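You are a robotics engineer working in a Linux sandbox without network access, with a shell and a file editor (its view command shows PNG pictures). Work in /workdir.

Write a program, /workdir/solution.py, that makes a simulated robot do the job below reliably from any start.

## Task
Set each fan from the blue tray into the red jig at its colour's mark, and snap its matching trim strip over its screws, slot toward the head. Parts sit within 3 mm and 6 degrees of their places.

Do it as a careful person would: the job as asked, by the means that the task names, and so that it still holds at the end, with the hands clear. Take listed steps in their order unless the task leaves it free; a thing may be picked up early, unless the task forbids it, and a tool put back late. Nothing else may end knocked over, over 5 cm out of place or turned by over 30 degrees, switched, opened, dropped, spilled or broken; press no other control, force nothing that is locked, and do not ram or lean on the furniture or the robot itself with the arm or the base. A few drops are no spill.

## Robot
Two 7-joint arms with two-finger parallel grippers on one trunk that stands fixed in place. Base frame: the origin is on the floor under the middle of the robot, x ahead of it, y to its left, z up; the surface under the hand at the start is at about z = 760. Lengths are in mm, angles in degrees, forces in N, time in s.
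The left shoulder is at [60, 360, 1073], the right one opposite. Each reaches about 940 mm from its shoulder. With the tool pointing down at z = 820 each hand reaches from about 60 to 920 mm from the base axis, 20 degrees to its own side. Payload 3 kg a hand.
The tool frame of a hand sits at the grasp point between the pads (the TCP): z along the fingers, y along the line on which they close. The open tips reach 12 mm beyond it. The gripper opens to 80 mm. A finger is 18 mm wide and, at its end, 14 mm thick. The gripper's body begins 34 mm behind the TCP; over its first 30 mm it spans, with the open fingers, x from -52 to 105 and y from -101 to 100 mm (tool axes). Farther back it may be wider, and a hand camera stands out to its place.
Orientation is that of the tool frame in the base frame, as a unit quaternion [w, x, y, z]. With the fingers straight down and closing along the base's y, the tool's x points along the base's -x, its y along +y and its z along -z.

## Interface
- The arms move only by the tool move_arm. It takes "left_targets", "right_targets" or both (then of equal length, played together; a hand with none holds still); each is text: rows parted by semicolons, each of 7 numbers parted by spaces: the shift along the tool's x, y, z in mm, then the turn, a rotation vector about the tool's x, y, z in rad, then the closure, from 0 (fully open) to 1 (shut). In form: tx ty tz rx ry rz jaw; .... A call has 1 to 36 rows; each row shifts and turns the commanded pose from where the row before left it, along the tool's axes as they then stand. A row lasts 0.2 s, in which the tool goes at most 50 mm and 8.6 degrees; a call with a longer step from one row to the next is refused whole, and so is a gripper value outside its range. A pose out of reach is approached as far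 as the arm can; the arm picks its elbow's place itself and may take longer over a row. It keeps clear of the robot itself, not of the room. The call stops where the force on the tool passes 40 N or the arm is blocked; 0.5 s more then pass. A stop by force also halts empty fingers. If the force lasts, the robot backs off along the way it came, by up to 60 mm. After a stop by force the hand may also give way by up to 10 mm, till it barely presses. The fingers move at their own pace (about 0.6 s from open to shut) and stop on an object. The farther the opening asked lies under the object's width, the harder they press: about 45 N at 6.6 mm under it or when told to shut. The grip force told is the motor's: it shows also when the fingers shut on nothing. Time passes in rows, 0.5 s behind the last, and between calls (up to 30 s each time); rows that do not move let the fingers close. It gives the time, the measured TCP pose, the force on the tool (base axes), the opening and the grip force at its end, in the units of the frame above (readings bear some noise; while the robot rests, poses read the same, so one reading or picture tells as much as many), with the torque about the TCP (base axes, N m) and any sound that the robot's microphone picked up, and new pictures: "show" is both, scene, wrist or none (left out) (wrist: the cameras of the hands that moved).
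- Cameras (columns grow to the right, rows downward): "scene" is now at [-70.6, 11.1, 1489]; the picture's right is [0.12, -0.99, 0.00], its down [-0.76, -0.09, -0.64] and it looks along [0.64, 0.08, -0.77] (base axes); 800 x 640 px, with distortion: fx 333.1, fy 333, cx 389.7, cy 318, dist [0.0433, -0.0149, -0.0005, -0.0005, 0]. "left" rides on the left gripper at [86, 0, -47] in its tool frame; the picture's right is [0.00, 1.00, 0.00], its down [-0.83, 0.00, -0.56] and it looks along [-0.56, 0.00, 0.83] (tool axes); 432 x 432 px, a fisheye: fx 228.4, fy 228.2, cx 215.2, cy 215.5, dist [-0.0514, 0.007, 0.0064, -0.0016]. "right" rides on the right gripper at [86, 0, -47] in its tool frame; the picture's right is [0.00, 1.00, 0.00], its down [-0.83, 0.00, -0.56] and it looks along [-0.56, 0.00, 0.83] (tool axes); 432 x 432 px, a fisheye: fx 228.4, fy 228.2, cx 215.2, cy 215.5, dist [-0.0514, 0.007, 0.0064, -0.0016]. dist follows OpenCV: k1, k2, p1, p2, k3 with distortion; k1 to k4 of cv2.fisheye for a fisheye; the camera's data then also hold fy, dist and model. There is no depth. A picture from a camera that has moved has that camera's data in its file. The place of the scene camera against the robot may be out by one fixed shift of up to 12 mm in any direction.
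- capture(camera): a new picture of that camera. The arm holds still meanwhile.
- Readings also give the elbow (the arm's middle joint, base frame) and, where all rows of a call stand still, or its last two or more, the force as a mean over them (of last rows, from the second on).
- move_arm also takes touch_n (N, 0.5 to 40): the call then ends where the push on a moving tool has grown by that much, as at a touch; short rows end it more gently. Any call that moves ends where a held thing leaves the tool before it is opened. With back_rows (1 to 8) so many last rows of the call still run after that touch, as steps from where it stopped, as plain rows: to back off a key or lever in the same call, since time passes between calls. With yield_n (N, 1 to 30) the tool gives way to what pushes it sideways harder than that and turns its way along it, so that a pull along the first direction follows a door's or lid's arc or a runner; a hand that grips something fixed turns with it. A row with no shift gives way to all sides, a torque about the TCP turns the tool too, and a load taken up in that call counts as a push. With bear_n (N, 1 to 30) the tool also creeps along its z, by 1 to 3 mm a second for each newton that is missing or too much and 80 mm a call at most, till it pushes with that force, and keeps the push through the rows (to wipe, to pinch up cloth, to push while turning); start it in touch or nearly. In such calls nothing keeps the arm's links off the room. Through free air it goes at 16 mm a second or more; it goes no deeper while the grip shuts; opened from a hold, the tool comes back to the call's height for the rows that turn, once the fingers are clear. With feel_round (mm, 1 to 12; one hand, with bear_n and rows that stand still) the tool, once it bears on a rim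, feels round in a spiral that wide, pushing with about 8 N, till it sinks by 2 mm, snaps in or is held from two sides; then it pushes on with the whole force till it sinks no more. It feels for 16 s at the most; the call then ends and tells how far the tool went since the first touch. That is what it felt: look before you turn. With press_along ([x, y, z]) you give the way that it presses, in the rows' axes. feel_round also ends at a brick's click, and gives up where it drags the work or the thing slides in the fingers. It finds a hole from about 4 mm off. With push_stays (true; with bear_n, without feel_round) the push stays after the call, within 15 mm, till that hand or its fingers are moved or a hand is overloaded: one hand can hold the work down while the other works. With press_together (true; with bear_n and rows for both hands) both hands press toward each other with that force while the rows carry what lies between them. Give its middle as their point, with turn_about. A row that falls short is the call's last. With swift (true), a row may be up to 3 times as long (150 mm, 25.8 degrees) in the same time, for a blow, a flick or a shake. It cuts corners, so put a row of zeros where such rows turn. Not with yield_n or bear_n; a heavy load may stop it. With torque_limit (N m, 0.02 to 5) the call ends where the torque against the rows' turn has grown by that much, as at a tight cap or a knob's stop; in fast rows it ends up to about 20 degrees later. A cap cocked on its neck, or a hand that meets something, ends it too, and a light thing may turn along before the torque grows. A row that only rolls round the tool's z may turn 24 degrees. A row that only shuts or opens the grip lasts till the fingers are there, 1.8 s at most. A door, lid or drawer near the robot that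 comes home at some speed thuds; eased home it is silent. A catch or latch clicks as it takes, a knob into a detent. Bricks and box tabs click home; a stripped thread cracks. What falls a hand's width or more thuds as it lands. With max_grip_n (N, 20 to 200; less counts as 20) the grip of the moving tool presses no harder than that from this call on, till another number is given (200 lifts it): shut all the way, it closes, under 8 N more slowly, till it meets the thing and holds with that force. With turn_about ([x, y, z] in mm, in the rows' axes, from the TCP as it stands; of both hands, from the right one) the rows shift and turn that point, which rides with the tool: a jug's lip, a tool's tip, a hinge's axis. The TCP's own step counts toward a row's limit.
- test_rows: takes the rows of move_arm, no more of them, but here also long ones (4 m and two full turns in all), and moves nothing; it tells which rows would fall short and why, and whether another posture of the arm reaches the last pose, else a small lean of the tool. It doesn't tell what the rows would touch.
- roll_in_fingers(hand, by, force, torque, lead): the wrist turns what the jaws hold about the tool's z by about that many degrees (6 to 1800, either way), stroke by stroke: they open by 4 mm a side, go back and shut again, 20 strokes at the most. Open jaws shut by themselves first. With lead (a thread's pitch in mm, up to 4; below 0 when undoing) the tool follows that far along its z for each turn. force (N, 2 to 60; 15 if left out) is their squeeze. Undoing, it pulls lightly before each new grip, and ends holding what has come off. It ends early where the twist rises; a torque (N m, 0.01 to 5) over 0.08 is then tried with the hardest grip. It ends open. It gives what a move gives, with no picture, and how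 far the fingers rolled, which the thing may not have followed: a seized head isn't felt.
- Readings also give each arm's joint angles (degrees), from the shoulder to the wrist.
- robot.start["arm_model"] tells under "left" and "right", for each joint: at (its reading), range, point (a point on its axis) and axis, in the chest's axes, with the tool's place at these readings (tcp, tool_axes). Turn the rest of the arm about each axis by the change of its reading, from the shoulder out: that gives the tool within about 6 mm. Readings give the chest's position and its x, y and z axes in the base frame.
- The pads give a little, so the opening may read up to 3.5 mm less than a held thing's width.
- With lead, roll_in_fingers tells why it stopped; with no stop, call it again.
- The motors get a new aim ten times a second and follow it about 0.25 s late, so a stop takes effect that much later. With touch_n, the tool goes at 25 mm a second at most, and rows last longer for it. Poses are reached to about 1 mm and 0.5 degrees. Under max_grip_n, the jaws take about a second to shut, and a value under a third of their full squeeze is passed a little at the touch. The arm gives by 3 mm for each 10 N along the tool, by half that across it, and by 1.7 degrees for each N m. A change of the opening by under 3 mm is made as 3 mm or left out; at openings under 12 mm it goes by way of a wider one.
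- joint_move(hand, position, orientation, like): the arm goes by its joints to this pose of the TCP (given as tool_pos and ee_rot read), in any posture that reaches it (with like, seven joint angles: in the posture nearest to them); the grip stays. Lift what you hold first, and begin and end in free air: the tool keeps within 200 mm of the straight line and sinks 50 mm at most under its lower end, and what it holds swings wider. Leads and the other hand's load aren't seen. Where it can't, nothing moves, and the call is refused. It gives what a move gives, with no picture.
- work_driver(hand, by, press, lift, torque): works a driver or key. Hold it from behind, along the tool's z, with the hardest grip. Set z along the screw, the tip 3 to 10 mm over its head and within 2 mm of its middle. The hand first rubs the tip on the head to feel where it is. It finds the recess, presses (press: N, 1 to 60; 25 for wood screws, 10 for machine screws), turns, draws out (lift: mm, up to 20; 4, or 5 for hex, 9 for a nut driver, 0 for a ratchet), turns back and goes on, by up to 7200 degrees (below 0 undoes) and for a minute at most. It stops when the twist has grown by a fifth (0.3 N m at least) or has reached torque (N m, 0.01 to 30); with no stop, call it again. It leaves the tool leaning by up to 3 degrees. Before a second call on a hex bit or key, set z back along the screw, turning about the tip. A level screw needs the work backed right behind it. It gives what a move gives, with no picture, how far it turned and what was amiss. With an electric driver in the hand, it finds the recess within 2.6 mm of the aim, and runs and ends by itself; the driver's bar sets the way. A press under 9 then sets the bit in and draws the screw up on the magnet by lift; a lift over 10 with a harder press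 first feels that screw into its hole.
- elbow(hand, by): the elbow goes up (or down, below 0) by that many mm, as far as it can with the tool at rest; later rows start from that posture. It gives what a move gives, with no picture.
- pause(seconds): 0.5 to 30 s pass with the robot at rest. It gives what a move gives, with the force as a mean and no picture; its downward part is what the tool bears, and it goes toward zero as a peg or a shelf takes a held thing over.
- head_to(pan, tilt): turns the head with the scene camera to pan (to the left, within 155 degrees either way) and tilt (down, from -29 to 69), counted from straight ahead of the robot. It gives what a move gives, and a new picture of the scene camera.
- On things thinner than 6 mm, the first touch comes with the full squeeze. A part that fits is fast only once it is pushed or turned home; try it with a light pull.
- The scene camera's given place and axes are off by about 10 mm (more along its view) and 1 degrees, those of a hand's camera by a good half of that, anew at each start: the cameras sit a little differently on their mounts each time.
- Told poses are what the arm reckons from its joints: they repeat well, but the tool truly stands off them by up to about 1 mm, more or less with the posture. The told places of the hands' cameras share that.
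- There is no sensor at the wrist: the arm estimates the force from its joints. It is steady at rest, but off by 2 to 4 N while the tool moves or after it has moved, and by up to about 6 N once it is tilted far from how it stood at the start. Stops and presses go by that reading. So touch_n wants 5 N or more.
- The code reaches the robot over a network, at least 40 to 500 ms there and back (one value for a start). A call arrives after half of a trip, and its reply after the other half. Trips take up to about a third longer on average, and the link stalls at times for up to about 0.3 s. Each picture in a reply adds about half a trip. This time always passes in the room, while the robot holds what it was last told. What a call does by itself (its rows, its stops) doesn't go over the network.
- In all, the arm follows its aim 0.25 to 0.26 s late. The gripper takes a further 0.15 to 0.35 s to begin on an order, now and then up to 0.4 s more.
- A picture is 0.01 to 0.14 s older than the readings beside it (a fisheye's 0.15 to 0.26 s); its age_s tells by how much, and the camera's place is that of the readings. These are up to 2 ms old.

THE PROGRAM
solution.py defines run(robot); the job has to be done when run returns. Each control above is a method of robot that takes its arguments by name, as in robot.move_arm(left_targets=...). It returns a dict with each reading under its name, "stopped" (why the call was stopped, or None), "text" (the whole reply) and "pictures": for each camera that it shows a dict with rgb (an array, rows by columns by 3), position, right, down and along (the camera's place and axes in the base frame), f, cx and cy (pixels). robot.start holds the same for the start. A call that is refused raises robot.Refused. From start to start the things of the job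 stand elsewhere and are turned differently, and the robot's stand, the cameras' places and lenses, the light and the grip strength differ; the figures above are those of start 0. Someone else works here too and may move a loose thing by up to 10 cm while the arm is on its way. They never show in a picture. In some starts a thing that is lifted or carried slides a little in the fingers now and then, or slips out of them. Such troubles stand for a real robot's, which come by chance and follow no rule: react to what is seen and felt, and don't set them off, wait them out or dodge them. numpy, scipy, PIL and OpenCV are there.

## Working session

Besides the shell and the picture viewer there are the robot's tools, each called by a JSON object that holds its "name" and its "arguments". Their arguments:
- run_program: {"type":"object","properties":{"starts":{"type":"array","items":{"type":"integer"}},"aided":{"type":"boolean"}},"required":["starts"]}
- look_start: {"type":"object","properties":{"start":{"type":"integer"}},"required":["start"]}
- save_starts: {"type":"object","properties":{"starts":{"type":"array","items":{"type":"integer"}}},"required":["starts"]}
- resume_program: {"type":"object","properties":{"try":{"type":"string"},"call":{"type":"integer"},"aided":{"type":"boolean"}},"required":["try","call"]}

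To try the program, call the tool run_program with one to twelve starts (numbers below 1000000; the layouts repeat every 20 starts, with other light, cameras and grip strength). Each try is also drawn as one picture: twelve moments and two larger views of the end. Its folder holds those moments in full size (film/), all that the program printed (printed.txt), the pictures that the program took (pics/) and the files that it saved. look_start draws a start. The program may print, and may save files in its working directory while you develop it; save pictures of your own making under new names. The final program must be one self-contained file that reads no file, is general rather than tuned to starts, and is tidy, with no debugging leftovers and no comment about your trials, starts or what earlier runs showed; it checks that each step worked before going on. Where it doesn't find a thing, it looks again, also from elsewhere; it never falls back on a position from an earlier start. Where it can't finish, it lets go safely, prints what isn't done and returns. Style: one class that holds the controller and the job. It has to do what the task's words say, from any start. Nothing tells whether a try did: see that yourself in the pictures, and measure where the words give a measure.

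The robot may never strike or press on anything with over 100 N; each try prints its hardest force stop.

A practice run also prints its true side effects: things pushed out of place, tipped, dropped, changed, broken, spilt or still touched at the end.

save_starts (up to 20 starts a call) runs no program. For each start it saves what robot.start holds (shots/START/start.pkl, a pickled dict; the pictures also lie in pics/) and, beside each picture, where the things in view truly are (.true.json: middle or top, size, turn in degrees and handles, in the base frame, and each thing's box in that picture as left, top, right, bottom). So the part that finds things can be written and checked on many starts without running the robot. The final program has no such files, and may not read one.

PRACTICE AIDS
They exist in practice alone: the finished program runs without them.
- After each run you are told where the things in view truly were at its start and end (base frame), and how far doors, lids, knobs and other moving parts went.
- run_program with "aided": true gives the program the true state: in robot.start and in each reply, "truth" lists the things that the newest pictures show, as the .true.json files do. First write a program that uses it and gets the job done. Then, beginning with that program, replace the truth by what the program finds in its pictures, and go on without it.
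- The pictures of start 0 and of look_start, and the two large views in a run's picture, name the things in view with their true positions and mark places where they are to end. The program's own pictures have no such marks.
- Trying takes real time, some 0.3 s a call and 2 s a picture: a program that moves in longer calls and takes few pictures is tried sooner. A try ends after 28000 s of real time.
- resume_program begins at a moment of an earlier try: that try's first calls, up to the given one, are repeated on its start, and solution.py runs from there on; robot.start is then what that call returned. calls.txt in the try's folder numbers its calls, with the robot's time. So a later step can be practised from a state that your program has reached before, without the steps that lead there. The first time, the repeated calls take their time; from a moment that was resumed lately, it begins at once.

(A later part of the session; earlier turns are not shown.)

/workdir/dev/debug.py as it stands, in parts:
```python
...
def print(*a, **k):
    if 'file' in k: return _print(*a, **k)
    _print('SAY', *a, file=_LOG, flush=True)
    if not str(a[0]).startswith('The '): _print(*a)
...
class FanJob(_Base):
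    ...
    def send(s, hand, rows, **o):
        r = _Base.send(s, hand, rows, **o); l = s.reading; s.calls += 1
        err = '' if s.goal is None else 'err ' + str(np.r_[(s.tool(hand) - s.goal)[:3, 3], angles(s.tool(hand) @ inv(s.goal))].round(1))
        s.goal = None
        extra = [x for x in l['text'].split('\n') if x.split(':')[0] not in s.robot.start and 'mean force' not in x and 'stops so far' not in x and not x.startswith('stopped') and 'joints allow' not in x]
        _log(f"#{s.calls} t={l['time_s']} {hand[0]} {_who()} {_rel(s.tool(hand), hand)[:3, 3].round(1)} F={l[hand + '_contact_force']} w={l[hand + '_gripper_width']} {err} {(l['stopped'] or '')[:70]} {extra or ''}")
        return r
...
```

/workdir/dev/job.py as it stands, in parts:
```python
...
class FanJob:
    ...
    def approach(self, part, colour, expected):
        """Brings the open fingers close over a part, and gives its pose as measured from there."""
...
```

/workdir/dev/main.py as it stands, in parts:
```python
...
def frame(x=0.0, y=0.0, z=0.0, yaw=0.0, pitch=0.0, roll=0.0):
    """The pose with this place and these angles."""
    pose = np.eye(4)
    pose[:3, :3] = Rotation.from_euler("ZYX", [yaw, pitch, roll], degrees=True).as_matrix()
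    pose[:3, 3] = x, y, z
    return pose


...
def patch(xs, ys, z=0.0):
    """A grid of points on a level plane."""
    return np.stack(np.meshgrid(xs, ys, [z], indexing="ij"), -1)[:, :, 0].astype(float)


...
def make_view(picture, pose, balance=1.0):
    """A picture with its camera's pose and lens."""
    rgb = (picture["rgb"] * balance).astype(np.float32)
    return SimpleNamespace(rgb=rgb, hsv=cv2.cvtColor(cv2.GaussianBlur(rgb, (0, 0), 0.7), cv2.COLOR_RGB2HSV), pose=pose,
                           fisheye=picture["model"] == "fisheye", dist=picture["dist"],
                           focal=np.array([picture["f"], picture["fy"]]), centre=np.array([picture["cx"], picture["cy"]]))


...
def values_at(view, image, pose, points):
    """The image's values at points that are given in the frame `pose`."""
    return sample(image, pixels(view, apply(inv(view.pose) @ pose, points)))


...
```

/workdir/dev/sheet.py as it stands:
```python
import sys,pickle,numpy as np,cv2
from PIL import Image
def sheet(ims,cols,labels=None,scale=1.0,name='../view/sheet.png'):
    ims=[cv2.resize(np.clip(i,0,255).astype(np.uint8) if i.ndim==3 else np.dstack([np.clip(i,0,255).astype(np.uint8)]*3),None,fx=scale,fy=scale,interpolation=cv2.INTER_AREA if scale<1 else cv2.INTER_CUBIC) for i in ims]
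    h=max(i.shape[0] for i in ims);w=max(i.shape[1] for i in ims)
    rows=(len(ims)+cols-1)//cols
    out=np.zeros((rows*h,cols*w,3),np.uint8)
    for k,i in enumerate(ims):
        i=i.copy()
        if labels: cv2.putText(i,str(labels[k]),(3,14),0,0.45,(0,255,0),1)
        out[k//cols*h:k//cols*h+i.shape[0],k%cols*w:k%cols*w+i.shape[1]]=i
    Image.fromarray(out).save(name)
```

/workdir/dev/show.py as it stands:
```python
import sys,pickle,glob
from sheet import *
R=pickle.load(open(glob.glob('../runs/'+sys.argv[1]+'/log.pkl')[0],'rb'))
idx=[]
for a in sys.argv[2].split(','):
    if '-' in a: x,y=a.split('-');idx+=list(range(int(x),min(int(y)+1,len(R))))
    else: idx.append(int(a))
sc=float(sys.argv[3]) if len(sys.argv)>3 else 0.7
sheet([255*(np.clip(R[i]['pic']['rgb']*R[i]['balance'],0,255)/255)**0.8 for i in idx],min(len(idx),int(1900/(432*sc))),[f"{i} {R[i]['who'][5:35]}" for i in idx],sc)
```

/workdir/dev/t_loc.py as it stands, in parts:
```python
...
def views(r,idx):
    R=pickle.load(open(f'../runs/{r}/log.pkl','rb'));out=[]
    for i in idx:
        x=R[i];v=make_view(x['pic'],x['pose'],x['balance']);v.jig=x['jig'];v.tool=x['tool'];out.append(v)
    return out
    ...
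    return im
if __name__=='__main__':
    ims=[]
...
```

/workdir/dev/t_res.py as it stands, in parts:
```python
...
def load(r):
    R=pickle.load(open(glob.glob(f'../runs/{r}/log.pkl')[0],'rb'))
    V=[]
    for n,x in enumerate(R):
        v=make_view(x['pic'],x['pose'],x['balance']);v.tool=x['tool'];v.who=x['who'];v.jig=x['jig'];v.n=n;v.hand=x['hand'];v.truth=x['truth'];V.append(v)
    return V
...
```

{"name": "run_program", "arguments": {"starts": [52,53], "aided": true}}

```text
start 52: the program ran to its end; ended at 2116 s after 1147 calls; force stops 0; side effects: none; picture: runs/015_start52/film.png
truly, at the start (base frame, mm): pink tray fan middle [497.0, 305.0, 789.0], turned -5.0 degrees; blue tray fan middle [509.0, 452.0, 789.0], turned -5.0 degrees; yellow tray fan middle [491.0, 231.0, 789.0], turned -5.0 degrees; purple tray fan middle [503.0, 379.0, 789.0], turned -5.0 degrees; pink trim strip middle [495.0, -253.0, 777.0], turned 0.0 degrees; blue trim strip middle [495.0, -341.0, 777.0], turned 0.0 degrees; yellow trim strip middle [495.0, -209.0, 777.0], turned 0.0 degrees; purple trim strip middle [495.0, -297.0, 777.0], turned 0.0 degrees; trim strip middle [715.0, 315.0, 801.0], turned 0.0 degrees; carton flap middle [777.0, -110.0, 950.0], turned to -0.0 degrees (shut 0.0, open 150.0); finished hand fan middle [726.0, 315.0, 783.0], turned 0.0 degrees; trim strip middle [715.0, 140.0, 801.0], turned 0.0 degrees; fan tray middle [501.0, 342.0, 767.0], turned -95.0 degrees; fan head middle [814.0, 315.0, 788.0], turned to 0.0 degrees (shut 0.0, open 80.0); fan impeller middle [815.0, 308.0, 788.0], turned to 0.0 degrees (shut 0.0, open 360.0); finished hand fan middle [726.0, 140.0, 783.0], turned 0.0 degrees
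truly, at the end (base frame, mm): pink tray fan middle [527.0, 163.0, 791.0], turned -4.0 degrees; blue tray fan middle [518.0, 38.0, 797.0], turned 0.0 degrees; yellow tray fan middle [518.0, -38.0, 797.0], turned 0.0 degrees; purple tray fan middle [518.0, -114.0, 797.0], turned 0.0 degrees; pink trim strip middle [481.0, 106.0, 781.0], turned -67.0 degrees; blue trim strip middle [477.0, 38.0, 813.0], turned 0.0 degrees; yellow trim strip middle [477.0, -38.0, 813.0], turned 0.0 degrees; purple trim strip middle [476.0, -114.0, 813.0], turned 0.0 degrees; fan tray middle [501.0, 342.0, 767.0], turned -95.0 degrees; trim strip middle [715.0, 315.0, 801.0], turned 0.0 degrees; finished hand fan middle [726.0, 315.0, 783.0], turned 0.0 degrees; batch card middle [720.0, -270.0, 760.0], turned -90.0 degrees; trim strip middle [715.0, 140.0, 801.0], turned 0.0 degrees
truly, parts that move: carton flap turns from 0 (shut) to 150 (open) degrees: -0 at the start, -0 to 125 on the way, -0 at the end; fan head turns from 0 (shut) to 80 (open) degrees: 0 at the start, 0 to 0 on the way, 0 at the end; fan impeller turns from 0 (shut) to 360 (open) degrees: 0 at the start, 0 to 0 on the way, 0 at the end; carton flap turns from 0 (shut) to 150 (open) degrees: -0 at the start, -0 to -0 on the way, -0 at the end; carton flap turns from 0 (shut) to 150 (open) degrees: 125 at the start, 125 to 125 on the way, 125 at the end; top pedestal drawer slides from 0 (shut) to 455 (open) mm: 0 at the start, 0 to 0 on the way, 0 at the end; fan head turns from 0 (shut) to 80 (open) degrees: 0 at the start, 0 to 0 on the way, 0 at the end; fan head turns from 0 (shut) to 80 (open) degrees: 0 at the start, 0 to 0 on the way, 0 at the end
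fan [ -26.  115.   14.    0.    0. -180.]

start 53: the program ran to its end; ended at 297 s after 172 calls; force stops 0; side effects: tr strip pink does not stay where it was left; picture: runs/015_start53/film.png
truly, at the start (base frame, mm): pink tray fan middle [449.0, 246.0, 789.0], turned -6.0 degrees; blue tray fan middle [465.0, 394.0, 789.0], turned -6.0 degrees; yellow tray fan middle [441.0, 173.0, 789.0], turned -6.0 degrees; purple tray fan middle [457.0, 320.0, 789.0], turned -6.0 degrees; pink trim strip middle [445.0, -303.0, 777.0], turned 0.0 degrees; blue trim strip middle [445.0, -391.0, 777.0], turned 0.0 degrees; yellow trim strip middle [445.0, -259.0, 777.0], turned 0.0 degrees; purple trim strip middle [445.0, -347.0, 777.0], turned 0.0 degrees; carton flap middle [727.0, -160.0, 950.0], turned to -0.0 degrees (shut 0.0, open 150.0); fan carton middle [730.0, -160.0, 855.0], turned -90.0 degrees; carton flap middle [782.0, -50.0, 979.0], turned to 125.0 degrees (shut 0.0, open 150.0); trim strip middle [665.0, 90.0, 801.0], turned 0.0 degrees; trim strip middle [665.0, 265.0, 801.0], turned 0.0 degrees; fan carton middle [730.0, -50.0, 855.0], turned -90.0 degrees; batch card middle [670.0, -320.0, 760.0], turned -90.0 degrees; finished hand fan middle [676.0, 90.0, 783.0], turned 0.0 degrees
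truly, at the end (base frame, mm): pink tray fan middle [468.0, 63.0, 797.0], turned 0.0 degrees; blue tray fan middle [465.0, 394.0, 789.0], turned -6.0 degrees; yellow tray fan middle [441.0, 173.0, 789.0], turned -6.0 degrees; purple tray fan middle [457.0, 320.0, 789.0], turned -6.0 degrees; pink trim strip middle [473.0, -335.0, 782.0], turned 60.0 degrees; blue trim strip middle [445.0, -391.0, 777.0], turned 0.0 degrees; yellow trim strip middle [444.0, -267.0, 770.0], turned 44.0 degrees; purple trim strip middle [445.0, -348.0, 777.0], turned -1.0 degrees; fan tray middle [454.0, 283.0, 767.0], turned -96.0 degrees; batch card middle [670.0, -320.0, 760.0], turned -90.0 degrees; carton flap middle [727.0, -160.0, 950.0], turned to -0.0 degrees (shut 0.0, open 150.0); fan carton middle [730.0, -160.0, 855.0], turned -90.0 degrees; trim strip middle [665.0, 265.0, 801.0], turned 0.0 degrees; fan carton middle [730.0, -50.0, 855.0], turned -90.0 degrees; finished hand fan middle [676.0, 265.0, 783.0], turned 0.0 degrees; carton flap middle [782.0, -50.0, 979.0], turned to 125.0 degrees (shut 0.0, open 150.0)
truly, parts that move: carton flap turns from 0 (shut) to 150 (open) degrees: -0 at the start, -0 to -0 on the way, -0 at the end; carton flap turns from 0 (shut) to 150 (open) degrees: 125 at the start, 125 to 125 on the way, 125 at the end; carton flap turns from 0 (shut) to 150 (open) degrees: -0 at the start, -0 to 125 on the way, -0 at the end; top pedestal drawer slides from 0 (shut) to 455 (open) mm: 0 at the start, 0 to 0 on the way, 0 at the end; fan head turns from 0 (shut) to 80 (open) degrees: 0 at the start, 0 to 0 on the way, 0 at the end; fan impeller turns from 0 (shut) to 360 (open) degrees: 0 at the start, 0 to 0 on the way, 0 at the end; fan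 head turns from 0 (shut) to 80 (open) degrees: 0 at the start, 0 to 0 on the way, 0 at the end; fan head turns from 0 (shut) to 80 (open) degrees: 0 at the start, 0 to 0 on the way, 0 at the end
fan [-28. 113.  16.   1.   1. 180.]
stop stopped in row 7 (right hand): the held thing left the tool
```

```bash
cd /workdir/dev; cat > ev.py <<'E'
import sys,glob,re
for d in sorted(glob.glob(f'../runs/{sys.argv[1]}')):
    print('==',d[8:]);last=None;n=0
    for l in open(d+'/log.txt'):
        l=l.rstrip()
        if l.startswith('DROP'): l=re.sub(r"[('),]|trim |next picture","",l);l=re.sub(r'\s+',' ',l);n=0
        elif l.startswith('SAY'): l='  '+l[8:].replace('trim ','')[:80]
        elif l.startswith('SAMPLE'): l=l[:22];n=0
        elif l.startswith('  identify') and len(sys.argv)>2 and (' 50 ' in l[-60:] or 'None' in l):
            m=re.match(r'  identify +(\w+) (\w+) \[(\d+).*\] (\d+) (.*)',l);l=f"    id {m[2]} {m[3]} {m[4]} "+(m[5] if m[5]=='None' else ' '.join(str(round(float(x))) for x in m[5].strip('[]').split()))
        else: continue
        n+=1
        if n<=int(sys.argv[2] if len(sys.argv)>2 else 6): print(l)
E
python ev.py '015*' 14; f(){ grep -B$3 -A$4 -m1 "$2" ../runs/$1/log.txt | grep -v ' picture ' | sed 's/err \[.*\] stopped/ stopped/' | cut -c1-200; echo; }; f 015_start52 "SAMPLE pink 0" 0 22;  f 015_start53 "SAMPLE pink 0" 0 22
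```

```text
== 015_start52
    id pink 17 50 -26 115 14 0 0 -180
  [ -26.  115.   14.    0.    0. -180.]
    id pink 23 50 -26 114 13 0 0 179
    id pink 29 50 -17 181 9 -5 -10 -109
  pink fan: there is no room for the fingers beside it.
    id pink 35 50 -17 181 9 -4 -10 -110
  pink fan: there is no room for the fingers beside it.
    id pink 41 50 -17 182 8 -4 -10 -108
  pink fan: there is no room for the fingers beside it.
    id pink 47 50 -17 182 9 -4 -10 -108
  pink fan: there is no room for the fingers beside it.
    id pink 53 50 -13 189 17 -4 -10 -58
  pink fan: there is no room for the fingers beside it.
    id pink 59 50 -16 181 8 -4 -10 -109
SAMPLE pink 0 71 [np.f
    id pink 75 50 -10 99 12 -89 -1 12
    id pink 81 50 112 -275 -4 90 0 5
SAMPLE pink 1 86 [np.f
  pink strip: the fan does not lie home in its nest.
  pink strip: the fan does not lie home in its nest.
  pink strip: the fan does not lie home in its nest.
  pink strip: the fan does not lie home in its nest.
  pink strip: the fan does not lie home in its nest.
  pink strip: the fan does not lie home in its nest.
  pink strip: the fan does not lie home in its nest.
    id blue 108 50 -36 455 37 -5 -3 0
SAMPLE blue 0 120 [np.
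    id blue 124 50 -16 37 52 -90 0 -2
SAMPLE blue 1 129 [np.
    id blue 135 50 -16 33 53 90 -9 2
    id blue 141 50 110 -274 1 91 0 4
    id yellow 157 50 -50 243 37 -8 -3 1
SAMPLE yellow 0 169 [n
    id yellow 173 50 -16 -36 53 -90 0 0
SAMPLE yellow 1 178 [n
    id yellow 184 50 -15 -46 52 90 0 -2
    id purple 200 50 -42 382 37 -4 -3 0
SAMPLE purple 0 212 [n
    id purple 216 50 -15 -114 53 -90 0 -3
SAMPLE purple 1 221 [n
    id purple 227 50 9 -69 52 121 0 4
  purple strip: stopped in row 14 (right hand): the held thing left the tool.
    id purple 237 50 -15 -116 54 90 -14 3
    id purple 243 50 111 -275 0 90 0 -7
  purple strip: its place could not be measured.
    id purple 251 50 113 -353 1 90 0 5
    id purple 257 50 111 -276 1 90 0 -2
== 015_start53
    id pink 17 50 -28 113 16 1 1 180
  [-28. 113.  16.   1.   1. 180.]
    id pink 23 50 -28 113 16 1 2 180
    id pink 29 50 -26 114 47 0 0 0
SAMPLE pink 0 41 [np.f
   stopped in row 7 (right hand): the held thing left the tool
SAMPLE pink 0 71 [np.float64(496.17), np.float64(-252.91), np.float64(779.79), np.float64(0.11), np.float64(-0.5), np.float64(-0.18)]
#254 t=577.0 r  [  0.1   1.  199.3] F=[1.4, -2.6, -1.3] w=13.5 err [ 0.1  1.  -0.7 -0.1 -0.3  0.2]  
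#255 t=580.4 l  [-31.2  87.3 201. ] F=[-5.0, 1.7, -1.2] w=35.0 err [-1.1 -0.5  1.1 -0.1  0.3 -0.4]  
#256 t=585.0 l turn_over [-28.9  17.3 199.3] F=[-4.8, 2.4, -0.6] w=35.0 err [ 1.2 -0.5 -0.3 -0.2 -0.1 -0.1]  
#257 t=587.2 l fingers<turn_over [-28.9  17.2 199.7] F=[-4.6, 2.1, 2.4] w=13.7   
#258 t=589.4 r fingers<turn_over [  0.1   0.7 199.8] F=[0.6, -1.9, -0.7] w=34.4   
#259 t=590.8 r turn_over [  0.1 -69.6 199.2] F=[-0.8, -0.4, -2.5] w=34.4 err [ 0.1 -0.3 -0.6  0.  -0.   0.2]  
#260 t=594.2 r  [ -84.  -400.1  254.4] F=[1.9, -0.5, 0.4] w=34.4 err [-0.6 -0.1  1.8 -0.2 -0.1 -0.2]  
#261 t=600.2 l  [-15.8 145.   92.9] F=[-0.5, 0.7, 1.2] w=13.7 err [ 0.1  1.1  0.9 -0.2 -0.1  0.3]  
#262 t=603.6 l let_go<turn_over [-15.5 143.6  58.8] F=[-0.6, -0.4, 2.3] w=13.7 err [ 0.5 -0.4 -0.2 -0.1 -0.1 -0.1]  
#263 t=605.7 l fingers<let_go<turn_over [-15.5 143.6  58.8] F=[-0.6, -0.5, 2.3] w=23.8   
#264 t=607.5 l let_go<turn_over [-16.1 143.7 130. ] F=[0.5, 1.3, -0.7] w=23.8 err [-0.7  0.3  0.5  0.  -0.  -0. ]  
#265 t=610.9 l  [-83.  398.8 253.5] F=[-0.6, -0.4, 0.2] w=23.8 err [-1.1 -0.9  0.5  0.2 -0.2  0.3]  
#266 t=614.8 r  [  6.9  45.5 189.9] F=[1.4, -1.2, -0.5] w=34.4 err [-1.4  1.  -0.1  0.2  0.1  0. ]  
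#268 t=618.3 r  [  8.4 185.  190.3] F=[1.1, -1.0, -0.5] w=34.4 err [-0.1  0.5  0.3 -0.3  0.3 -0. ]  
#270 t=621.6 r  [ 53.8 114.1 190.2] F=[0.6, -0.8, 0.9] w=34.4 err [ 0.4 -0.4  0.2 -0.1  0.2  0.1]  
  locate strip pink [72, 73, 74] round [-17. 115.  25.] 150 [-11.86  98.58  13.59  91.46  -1.6  -56.97] 0.87
  identify strip pink [72, 73, 74] round [-17. 115.  25.] 150 [-10.5   98.48  12.07 -88.36   1.02  -0.82]
#272 t=627.2 r  [ 15.1  28.4 134.6] F=[0.2, -1.1, 0.2] w=34.4 err [ 0.6 -0.1 -0.4  0.5 -0.3  0.1]  

SAMPLE pink 0 41 [np.float64(445.0), np.float64(-302.21), np.float64(781.86), np.float64(-0.05), np.float64(0.17), np.float64(-0.03)]
#130 t=297.3 r  [  -6.8 -193.   139.4] F=[0.7, -0.7, 1.1] w=0.0  stopped in row 7 (right hand): the held thing left the tool; the comma ['heard: thud']
SAY stop stopped in row 7 (right hand): the held thing left the tool
```

```bash
cd /workdir/dev; f(){ grep -B$3 -A$4 -m1 "$2" ../runs/$1/log.txt | grep -v ' picture ' | sed 's/err \[.*\] stopped/ stopped/;s/err \[[^]]*\]//' | cut -c1-170; echo; }; f 015_start52 "identify fan pink .23" 0 16;  f 015_start52 "identify fan pink .29" 0 15; f 015_start52 "could not be meas" 7 0; python show.py 015_start52 25,26,28,31,246,247 0.72
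```

```text
  identify fan pink [23, 24, 25] round [ 16. 114.  25.] 50 [-26.49 114.03  12.85   0.02  -0.48 178.88]
#73 t=187.2 l  [-24.6 115.7 103. ] F=[-0.3, -0.9, -0.3] w=37.8   
#74 t=191.4 l grab [-24.2 114.4  41.6] F=[-0.4, -0.5, 2.1] w=37.8   
#75 t=193.6 l fingers<grab<clear_away<pick [-24.3 114.3  41.6] F=[-0.4, -1.1, 2.0] w=23.9   
#76 t=196.8 l clear_away<pick [-24.8 113.9  81. ] F=[-0.5, -0.6, -1.4] w=23.9   
#77 t=200.8 l  [  0.5   0.7 200.6] F=[-4.3, 1.1, -2.8] w=23.9   
#78 t=204.4 r  [-25.1 -90.3 199.1] F=[-0.6, -1.7, -1.7] w=43.9   
#79 t=208.9 r turn_over [-25.9 -19.8 200.6] F=[-0.8, -3.4, -2.7] w=43.9   
#80 t=211.1 r fingers<turn_over<clear_away<pick [-26.2 -20.  200. ] F=[-0.6, -3.7, -2.2] w=23.9   
#81 t=213.3 l fingers<turn_over<clear_away<pick [  0.7   0.6 199.6] F=[-4.9, 0.4, -0.8] w=43.9   
#82 t=214.9 l turn_over [  0.6  70.  200.2] F=[-5.2, -0.5, -0.5] w=43.9   
#83 t=218.3 l  [-82.2 399.9 252.4] F=[0.0, -0.2, -0.9] w=43.9   
#84 t=222.0 r  [-48.  110.3 120.8] F=[-0.6, -1.7, -0.2] w=23.9   ['right hand out of reach, approached as far as the arm can: row 12 (row 12: joint 1 at its end (1 is at 
#85 t=223.9 r let_go<turn_over [-46.8 109.6 109.5] F=[-0.3, -0.5, 1.0] w=23.9   ['right hand out of reach, approached as far as the arm can: row 5 (row 5: joint 1 at its 
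#86 t=226.1 r fingers<let_go<turn_over<clear_away [-47.1 109.8 110.6] F=[-0.9, -0.7, 0.6] w=33.8   
#87 t=227.3 r let_go<turn_over [-47.4 109.7 129.4] F=[0.3, -2.1, 0.5] w=33.8   
#88 t=231.5 r  [ -84.9 -400.5  250.8] F=[0.6, -1.7, -0.3] w=33.8   

  identify fan pink [29, 30, 31] round [ 22. 162.  25.] 50 [ -17.02  181.28    8.97   -4.53   -9.51 -108.9 ]
#101 t=261.3 l  [-24.1 186.5  74.4] F=[-2.6, 0.6, 1.4] w=54.0   
#102 t=264.1 l grab [-19.2 175.7  46.2] F=[-0.9, -1.4, 1.2] w=53.8  stopped in row 10 (left hand): the force on the tool changed by as muc 
#103 t=265.3 l grab [-25.1 187.1  73.9] F=[-0.9, -0.8, -0.3] w=54.0   
#104 t=266.5 l  [-51.4 188.9  70.1] F=[-0.2, -0.7, 0.2] w=54.0   
#105 t=269.0 l grab [-48.4 179.1  45.8] F=[-1.6, 0.2, 1.0] w=53.8  stopped in row 9 (left hand): the force on the tool changed by as much 
#106 t=270.2 l grab [-51.3 188.9  70.3] F=[-0.7, -0.7, 0.1] w=54.0   
#107 t=273.0 l  [ 23.9 182.4  83.2] F=[-1.0, 0.0, 2.1] w=54.0   
#108 t=274.7 l grab [ 25.4 178.8  73.9] F=[-0.6, -0.1, 2.0] w=53.8  stopped in row 5 (left hand): the force on the tool changed by as much 
#109 t=275.9 l grab [ 23.7 182.2  82.6] F=[-0.9, 0.0, 0.1] w=54.0   
SAY The pink fan: there is no room for the fingers beside it.
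#110 t=277.6 l let_go [ 23.2 182.7 129.3] F=[-1.8, -0.2, -0.6] w=54.0   
#111 t=279.5 l  [ 47.4  91.6 191.2] F=[0.1, 0.6, -0.5] w=54.0   
#113 t=283.2 l  [ 47.3 232.2 189.6] F=[-0.7, 0.1, 1.7] w=54.0   

#818 t=1969.7 r  [ 111.5 -239.8   84.8] F=[1.2, 0.5, -0.6] w=22.2   
  detect approach<take<pick<fit_strip strip purple 246 [ 111.34 -274.47    1.05   89.91    1.1     0.16]
#820 t=1972.9 r approach [ 111.5 -274.6   68.2] F=[2.6, 0.5, -1.1] w=22.2   
#821 t=1976.3 r approach [ 111.4 -274.2   24.3] F=[1.3, -0.2, 0.4] w=22.2   
  measure approach<take<pick<fit_strip strip purple [246, 247] pose [ 111.33 -274.23   -1.5    89.88   -1.45    0.18] vs guess [ 0.29 -0.   -2.54 -0.01 -2.55  0.02] 0.52
SAY The purple trim strip: its place could not be measured.
```

View /workdir/view/sheet.png

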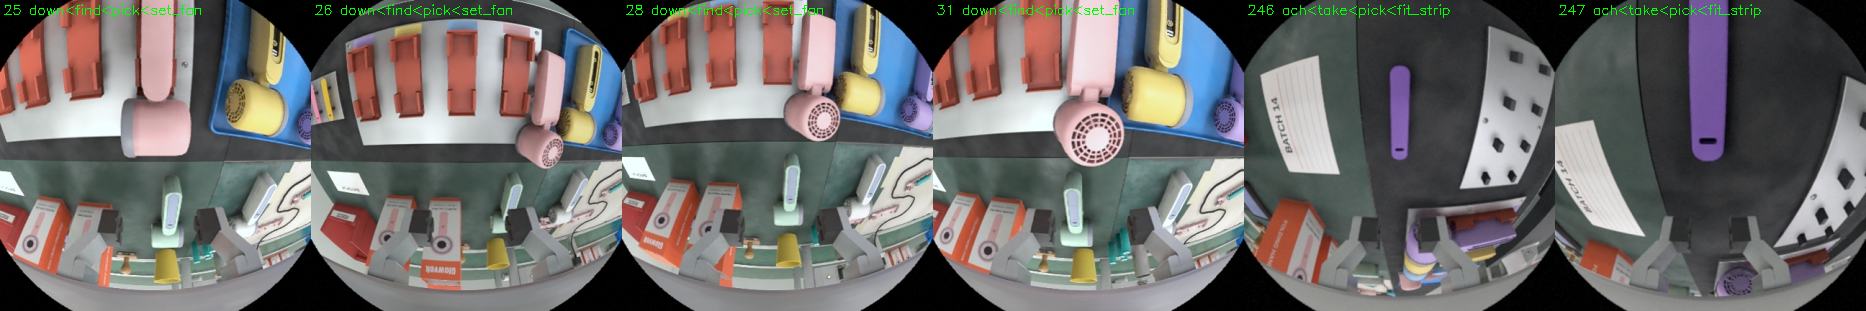

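```bash
cd /workdir/dev; grep -c "out of reach" ../runs/0{09,11,12,13,14,15}*/log.txt | grep -v ":0"; grep -h "out of reach" ../runs/0{09,11,12,13,14,15}*/log.txt | sed 's/F=.*err/err/' | cut -c1-420 | awk 'NR<=14'; python - <<'E'
d=open('debug.py').read()
d=d.replace("""{(l['stopped'] or '')[:70]} {extra or ''}")""","""{(l['stopped'] or '')[:70]} {extra or ''} q={[round(x) for x in l[hand + '_joint angles']]}")""")
open('debug.py','w').write(d)
import pickle,glob
s=pickle.load(open(sorted(glob.glob('/workdir/shots/*/start.pkl'))[0],'rb'))
print(list(s.keys()))
E
```

```text
../runs/009_start24/log.txt:1
../runs/009_start26/log.txt:75
../runs/013_start46/log.txt:4
../runs/013_start47/log.txt:3
../runs/013_start50/log.txt:24
../runs/013_start51/log.txt:1
../runs/014_start47/log.txt:2
../runs/015_start52/log.txt:3
#232 t=380.6 r  [-28.1  38.2 118.1] err [-19.4   0.1   0.8 -73.1   0.   -0.3]  ['right hand out of reach, approached as far as the arm can: row 15 (row 15: joint 7 at its end (1 is at the shoulder); short by 2.0 mm and 8.0 degrees)']
#176 t=310.4 r  [-33.  -39.7 169.1] err [-14.8  -1.  -40.8 -81.2   0.2   0.3]  ['right hand out of reach, approached as far as the arm can: row 13 (row 13: joint 7 at its end (1 is at the shoulder); short by 2.0 mm and 3.0 degrees)', 'stops so far: 1, the hardest at 40 N']
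#178 t=312.5 r  [-33.2 -39.6 168.9] err [-41.9   2.   41.6 -81.1   0.1   0.2]  ['right hand out of reach, approached as far as the arm can: row 1 (row 1: joint 7 at its end (1 is at the shoulder); short by 5.0 mm and 7.0 degrees)', 'stops so far: 1, the hardest at 40 N']
#180 t=314.5 r  [-33.2 -39.6 168.9] err [ -6.8   2.3  49.6 -81.5  -0.1   0.2]  ['right hand out of reach, approached as far as the arm can: row 1 (row 1: joint 7 at its end (1 is at the shoulder); short by 5.0 mm and 7.0 degrees)', 'stops so far: 1, the hardest at 40 N']
#181 t=315.6 r  [-33.2 -39.6 168.9] err [ -6.8   2.3  98.2 -81.5  -0.1   0.2]  ['right hand out of reach, approached as far as the arm can: row 1 (row 1: joint 7 at its end (1 is at the shoulder); short by 9.0 mm and 7.0 degrees)', 'stops so far: 1, the hardest at 40 N']
#183 t=317.3 r take<bring [-33.2 -39.6 168.9] err [ -6.8   2.7 113.1 -81.7   0.3   0.2]  ['right hand out of reach, approached as far as the arm can: row 1 (row 1: joint 7 at its end (1 is at the shoulder); short by 5.0 mm and 4.0 degrees)', 'stops so far: 1, the hardest at 40 N']
#185 t=319.5 r  [-34.2 -40.2 178.7] err [-42.7   1.9  52.9 -81.7   0.2   0.2]  ['right hand out of reach, approached as far as the arm can: row 1 (row 1: joint 7 at its end (1 is at the shoulder); short by 6.0 mm and 7.0 degrees)', 'stops so far: 1, the hardest at 40 N']
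#187 t=321.4 r  [-34.2 -40.2 178.7] err [ -7.6   2.4  59.4 -81.9   0.5   0.2]  ['right hand out of reach, approached as far as the arm can: row 1 (row 1: joint 7 at its end (1 is at the shoulder); short by 5.0 mm and 7.0 degrees)', 'stops so far: 1, the hardest at 40 N']
#188 t=322.4 r  [-34.2 -40.2 178.7] err [ -7.6   2.4 109.5 -81.9   0.5   0.2]  ['right hand out of reach, approached as far as the arm can: row 1 (row 1: joint 7 at its end (1 is at the shoulder); short by 10.0 mm and 7.0 degrees)', 'stops so far: 1, the hardest at 40 N']
#190 t=324.3 r take<bring [-34.2 -40.2 178.7] err [ -7.3   2.7 124.1 -82.4   1.7   0.1]  ['right hand out of reach, approached as far as the arm can: row 1 (row 1: joint 7 at its end (1 is at the shoulder); short by 5.0 mm and 3.0 degrees)', 'stops so far: 1, the hardest at 40 N']
#192 t=326.6 r  [-33.9 -40.  188.6] err [ -42.1 -153.9   76.7  -81.4    5.9    0.3]  ['right hand out of reach, approached as far as the arm can: row 1 (row 1: joint 7 at its end (1 is at the shoulder); short by 16.0 mm and 7.0 degrees)', 'stops so far: 1, the hardest at 40 N']
#194 t=328.2 r  [-33.9 -40.  188.5] err [  -7.  -153.7   69.2  -81.4    5.9    0.3]  ['right hand out of reach, approached as far as the arm can: row 1 (row 1: joint 7 at its end (1 is at the shoulder); short by 15.0 mm and 7.0 degrees)', 'stops so far: 1, the hardest at 40 N']
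#195 t=329.2 r  [-34.4 -38.3 188. ] err [  -7.5 -152.   109.   -81.4    6.     0.4]  ['right hand out of reach, approached as far as the arm can: row 1 (row 1: joint 7 at its end (1 is at the shoulder); short by 16.0 mm and 7.0 degrees)', 'stops so far: 1, the hardest at 40 N']
#197 t=330.9 r  [-34.4 -38.8 188.1] err [-61.7 214.1  68.8 -80.8   6.    0.2]  ['right hand out of reach, approached as far as the arm can: row 1 (row 1: joint 7 at its end (1 is at the shoulder); short by 21.0 mm and 7.0 degrees)', 'stops so far: 1, the hardest at 40 N']
['stopped', 'text', 'time_s', 'left_tool_pos', 'left_ee_rot', 'left_contact_force', 'left_wrist_torque', 'left_gripper_width', 'left_grip_force', 'left_joint angles', 'left_elbow', 'right_tool_pos', 'right_ee_rot', 'right_contact_force', 'right_wrist_torque', 'right_gripper_width', 'right_grip_force', 'right_joint angles', 'right_elbow', 'chest position', 'chest axes', 'head pan, tilt', 'pictures', 'arm_model']
```

```bash
cd /workdir/dev; grep -H "out of reach" ../runs/0{13,14,15}*/log.txt | sed 's/F=.*err/err/; s/hand out of reach, approached as far as the arm can//; s/(1 is at the shoulder)//; s/..\/runs\/0//; s/\/log.txt//; s/, .stops so far.*//' | tr -s ' ' | cut -c1-210 | awk -F: '{n[$1]++; if(n[$1]<=4) print}'
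```

```text
13_start46:#509 t=1132.5 l [ 34.5 -186.9 200.8] err [-6.6 7.3 1.1 -0.1 -0.1 0.1] ['left : row 4 (row 4: the arm is stretched; short by 10.0 mm and 0.0 degrees)']
13_start46:#511 t=1134.9 l [ 53.4 -161.9 200.8] err [-42.7 -42.7 1.1 0.3 0. 0. ] ['left : row 2 (row 2: the arm is stretched; short by 31.0 mm and 0.0 degrees)']
13_start46:#515 t=1144.0 l [ 19.1 -213.9 139.9] err [ 1.4 14.9 5.2 0.2 0.2 0.1] ['left : row 6 (row 6: the arm is stretched; short by 15.0 mm and 0.0 degrees)']
13_start46:#517 t=1147.4 l [ 53.1 -172.9 136.5] err [-19.6 -19.1 1.8 0.2 0. -0.1] ['left : row 3 (row 3: the arm is stretched; short by 27.0 mm and 0.0 degrees)']
13_start47:#623 t=1715.6 l [ 57.8 771.7 199.3] err [ 37.5 -52. -1. -0.3 -0.3 0.1] ['left : row 2 (row 2: joint 1 at its end ; short by 33.0 mm and 0.0 degrees)']
13_start47:#629 t=1728.6 l [ 7.9 796.5 135.5] err [ 13.3 -17.7 0. -0.1 -0.1 0. ] ['left : row 3 (row 3: joint 1 at its end ; short by 22.0 mm and 0.0 degrees)']
13_start47:#671 t=1831.8 l [238.5 38.2 199.5] err [-54.2 -71.7 0.1 0.1 0.1 -0.3] ['left : row 1 (row 1: the arm is stretched; short by 28.0 mm and 0.0 degrees)']
13_start50:#180 t=419.9 r [-20.9 243.7 199.4] err [-12.5 -18.1 -1. -0.1 0.2 0.1] ['right : row 3 (row 3: the arm is stretched; short by 22.0 mm and 0.0 degrees)']
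13_start50:#182 t=422.1 r [-22.6 245.6 199.4] err [ 40.8 -91.2 -1. -0.1 0.1 0.1] ['right : row 1 (row 1: the arm is stretched; short by 32.0 mm and 0.0 degrees)']
13_start50:#186 t=428.9 r [-11.3 244.7 135.7] err [-31.1 -43.3 0.3 0. 0. 0.1] ['right : row 2 (row 2: the arm is stretched; short by 22.0 mm and 0.0 degrees)']
13_start50:#188 t=431.2 r [-12.5 245.1 135.1] err [ 22.7 -117.9 -0.3 0. 0.1 0. ] ['right : row 1 (row 1: the arm is stretched; short by 29.0 mm and 0.0 degrees)']
13_start51:#553 t=1122.7 l [ 13.5 -210.1 194.1] err [-1.2 6.6 -5.6 -6.2 -0.5 0.1] ['left : row 13 (row 13: the arm is stretched; short by 9.0 mm and 6.0 degrees)']
14_start47:#21 t=763.1 l [-59.7 713. 132.8] err [-80.6 39.4 -67.8 -69.9 -11.8 58.3] ['left : row 6 (row 6: joint 6 at its end ; short by 5.0 mm and 4.0 degrees)']
14_start47:#198 t=1301.3 l clear_away [-23.2 712.7 121.4] err [-14.5 -7.1 20.4 38.5 16.7 -6.6] ['left : row 1 (row 1: joint 5 at its end ; short by 3.0 mm and 5.0 degrees)']
15_start52:#84 t=222.0 r [-48. 110.3 120.8] err [ 2.2 -3.7 52.1 -0.3 -0.3 1.7] ['right : row 12 (row 12: joint 1 at its end ; short by 4.0 mm and 1.0 degrees)']
15_start52:#85 t=223.9 r let_go<turn_over [-46.8 109.6 109.5] err [ 3.4 -4.4 73.8 -0.4 -0. 1.7] ['right : row 5 (row 5: joint 1 at its end ; short by 4.0 mm and 0.0 degrees)']
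15_start52:#753 t=1805.8 l [ -3.9 -105.1 139.2] err [12.1 39.1 47.2 22. 22.3 -0.3] ['left : row 18 (row 18: joint 1 at its end ; short by 5.0 mm and 3.0 degrees)']
```

```bash
cd /workdir/dev; cat > t_up.py <<'E'
from t_loc import *
import re
def rect(v,pose,k=4):
    g=patch(np.arange(-46,46,1/k),np.arange(-10,10,1/k))
    return np.clip(values_at(v,v.rgb,pose,g),0,255).transpose(1,0,2)
def samples(pat):
    for d in sorted(glob.glob(f'../runs/{pat}')):
        for l in open(d+'/log.txt'):
            if l.startswith('SAMPLE'):
                _,c,k,n,rest=l.split(' ',4);p=frame(*eval(rest));n=int(n)
                yield d[8:],c,int(k),views(d[8:],[n-2,n-1,n]),p
if __name__=='__main__':
    ims=[];lab=[]
    for r,c,k,V,p in samples(sys.argv[1]):
        if k or len(sys.argv)>2:
            for v in V: ims.append(255*(rect(v,p)/255)**.7);lab.append(f'{r[-2:]} {k}')
    sheet(ims,3 if len(ims)<25 else 6,lab,1 if len(ims)<25 else .85)
E
python t_up.py '015_start52' all
```

```text
(no output)
```

View /workdir/view/sheet.png

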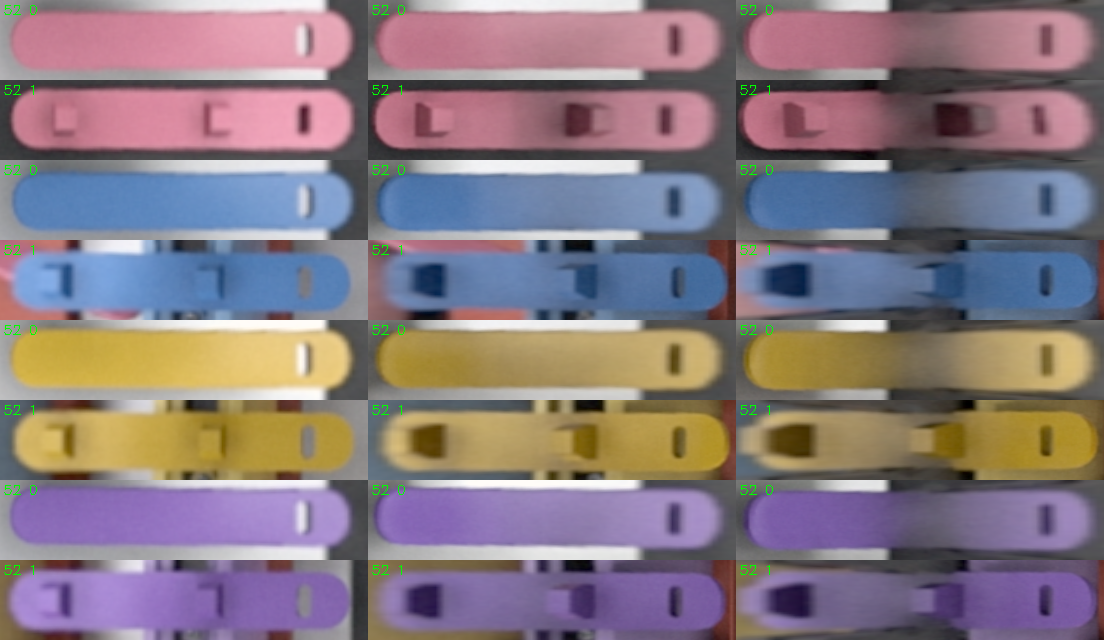

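```bash
cd /workdir/dev; cat > t_up2.py <<'E'
from t_up import *
def metric(v,p,x0=-24,x1=24):
    g=values_at(v,v.rgb.mean(2),p,patch(np.arange(x0,x1+.1,.5),(-5.5,-1.5,0,1.5,5.5)))
    r=g[:,1:4].mean(1)/np.maximum(np.minimum(g[:,0],g[:,4]),1)
    return round(float(1-gaussian_filter1d(r,2).min()),2)
for r,c,k,V,p in samples(sys.argv[1]):
    if k: print(r,c,k,[metric(v,p) for v in V],[metric(v,p,-36) for v in V])
M=[]
for d in sorted(glob.glob('../runs/01[1235678]*')):
    R=None
    for l in open(d+'/log.txt'):
        m=re.match(r'  measure approach.* strip (\w+) \[(\d+), (\d+)\] pose \[(.*?)\] .* ([\d.]+)$',l)
        if m and float(m[5])>.7:
            R=R or pickle.load(open(d+'/log.pkl','rb'));n=int(m[3])
            V=[make_view(x['pic'],x['pose'],x['balance']) for x in R[n:n+2]];p=R[n]['jig']@frame(*map(float,m[4].split()))
            if len(V)>1 and 'in_hand' in R[n+1]['who']: M.append((metric(V[0],p),metric(V[1],p),d[8:],n))
M.sort(key=lambda x:-x[1]);print(len(M));print(*M[:int(sys.argv[2])],sep='\n');print(sorted([m[0] for m in M])[::-1][:int(sys.argv[2])])
E
python t_up2.py '015*' 9
```

```text
015_start52 pink 1 [0.26, 0.63, 0.74] [0.26, 0.63, 0.74]
015_start52 blue 1 [0.19, 0.42, 0.22] [0.45, 0.73, 0.79]
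015_start52 yellow 1 [0.15, 0.46, 0.26] [0.45, 0.71, 0.79]
015_start52 purple 1 [0.19, 0.48, 0.25] [0.47, 0.74, 0.83]
59
(0.63, 0.74, '015_start52', 85)
(0.47, 0.28, '015_start52', 177)
(0.47, 0.26, '015_start52', 220)
(0.43, 0.24, '015_start52', 128)
(-0.02, 0.05, '015_start52', 188)
(-0.0, 0.03, '013_start47', 237)
(-0.01, 0.02, '012_start40', 23)
(-0.01, 0.02, '012_start40', 27)
(-0.0, 0.02, '013_start47', 181)
[0.63, 0.47, 0.47, 0.43, 0.04, 0.03, 0.03, 0.02, 0.02]
```

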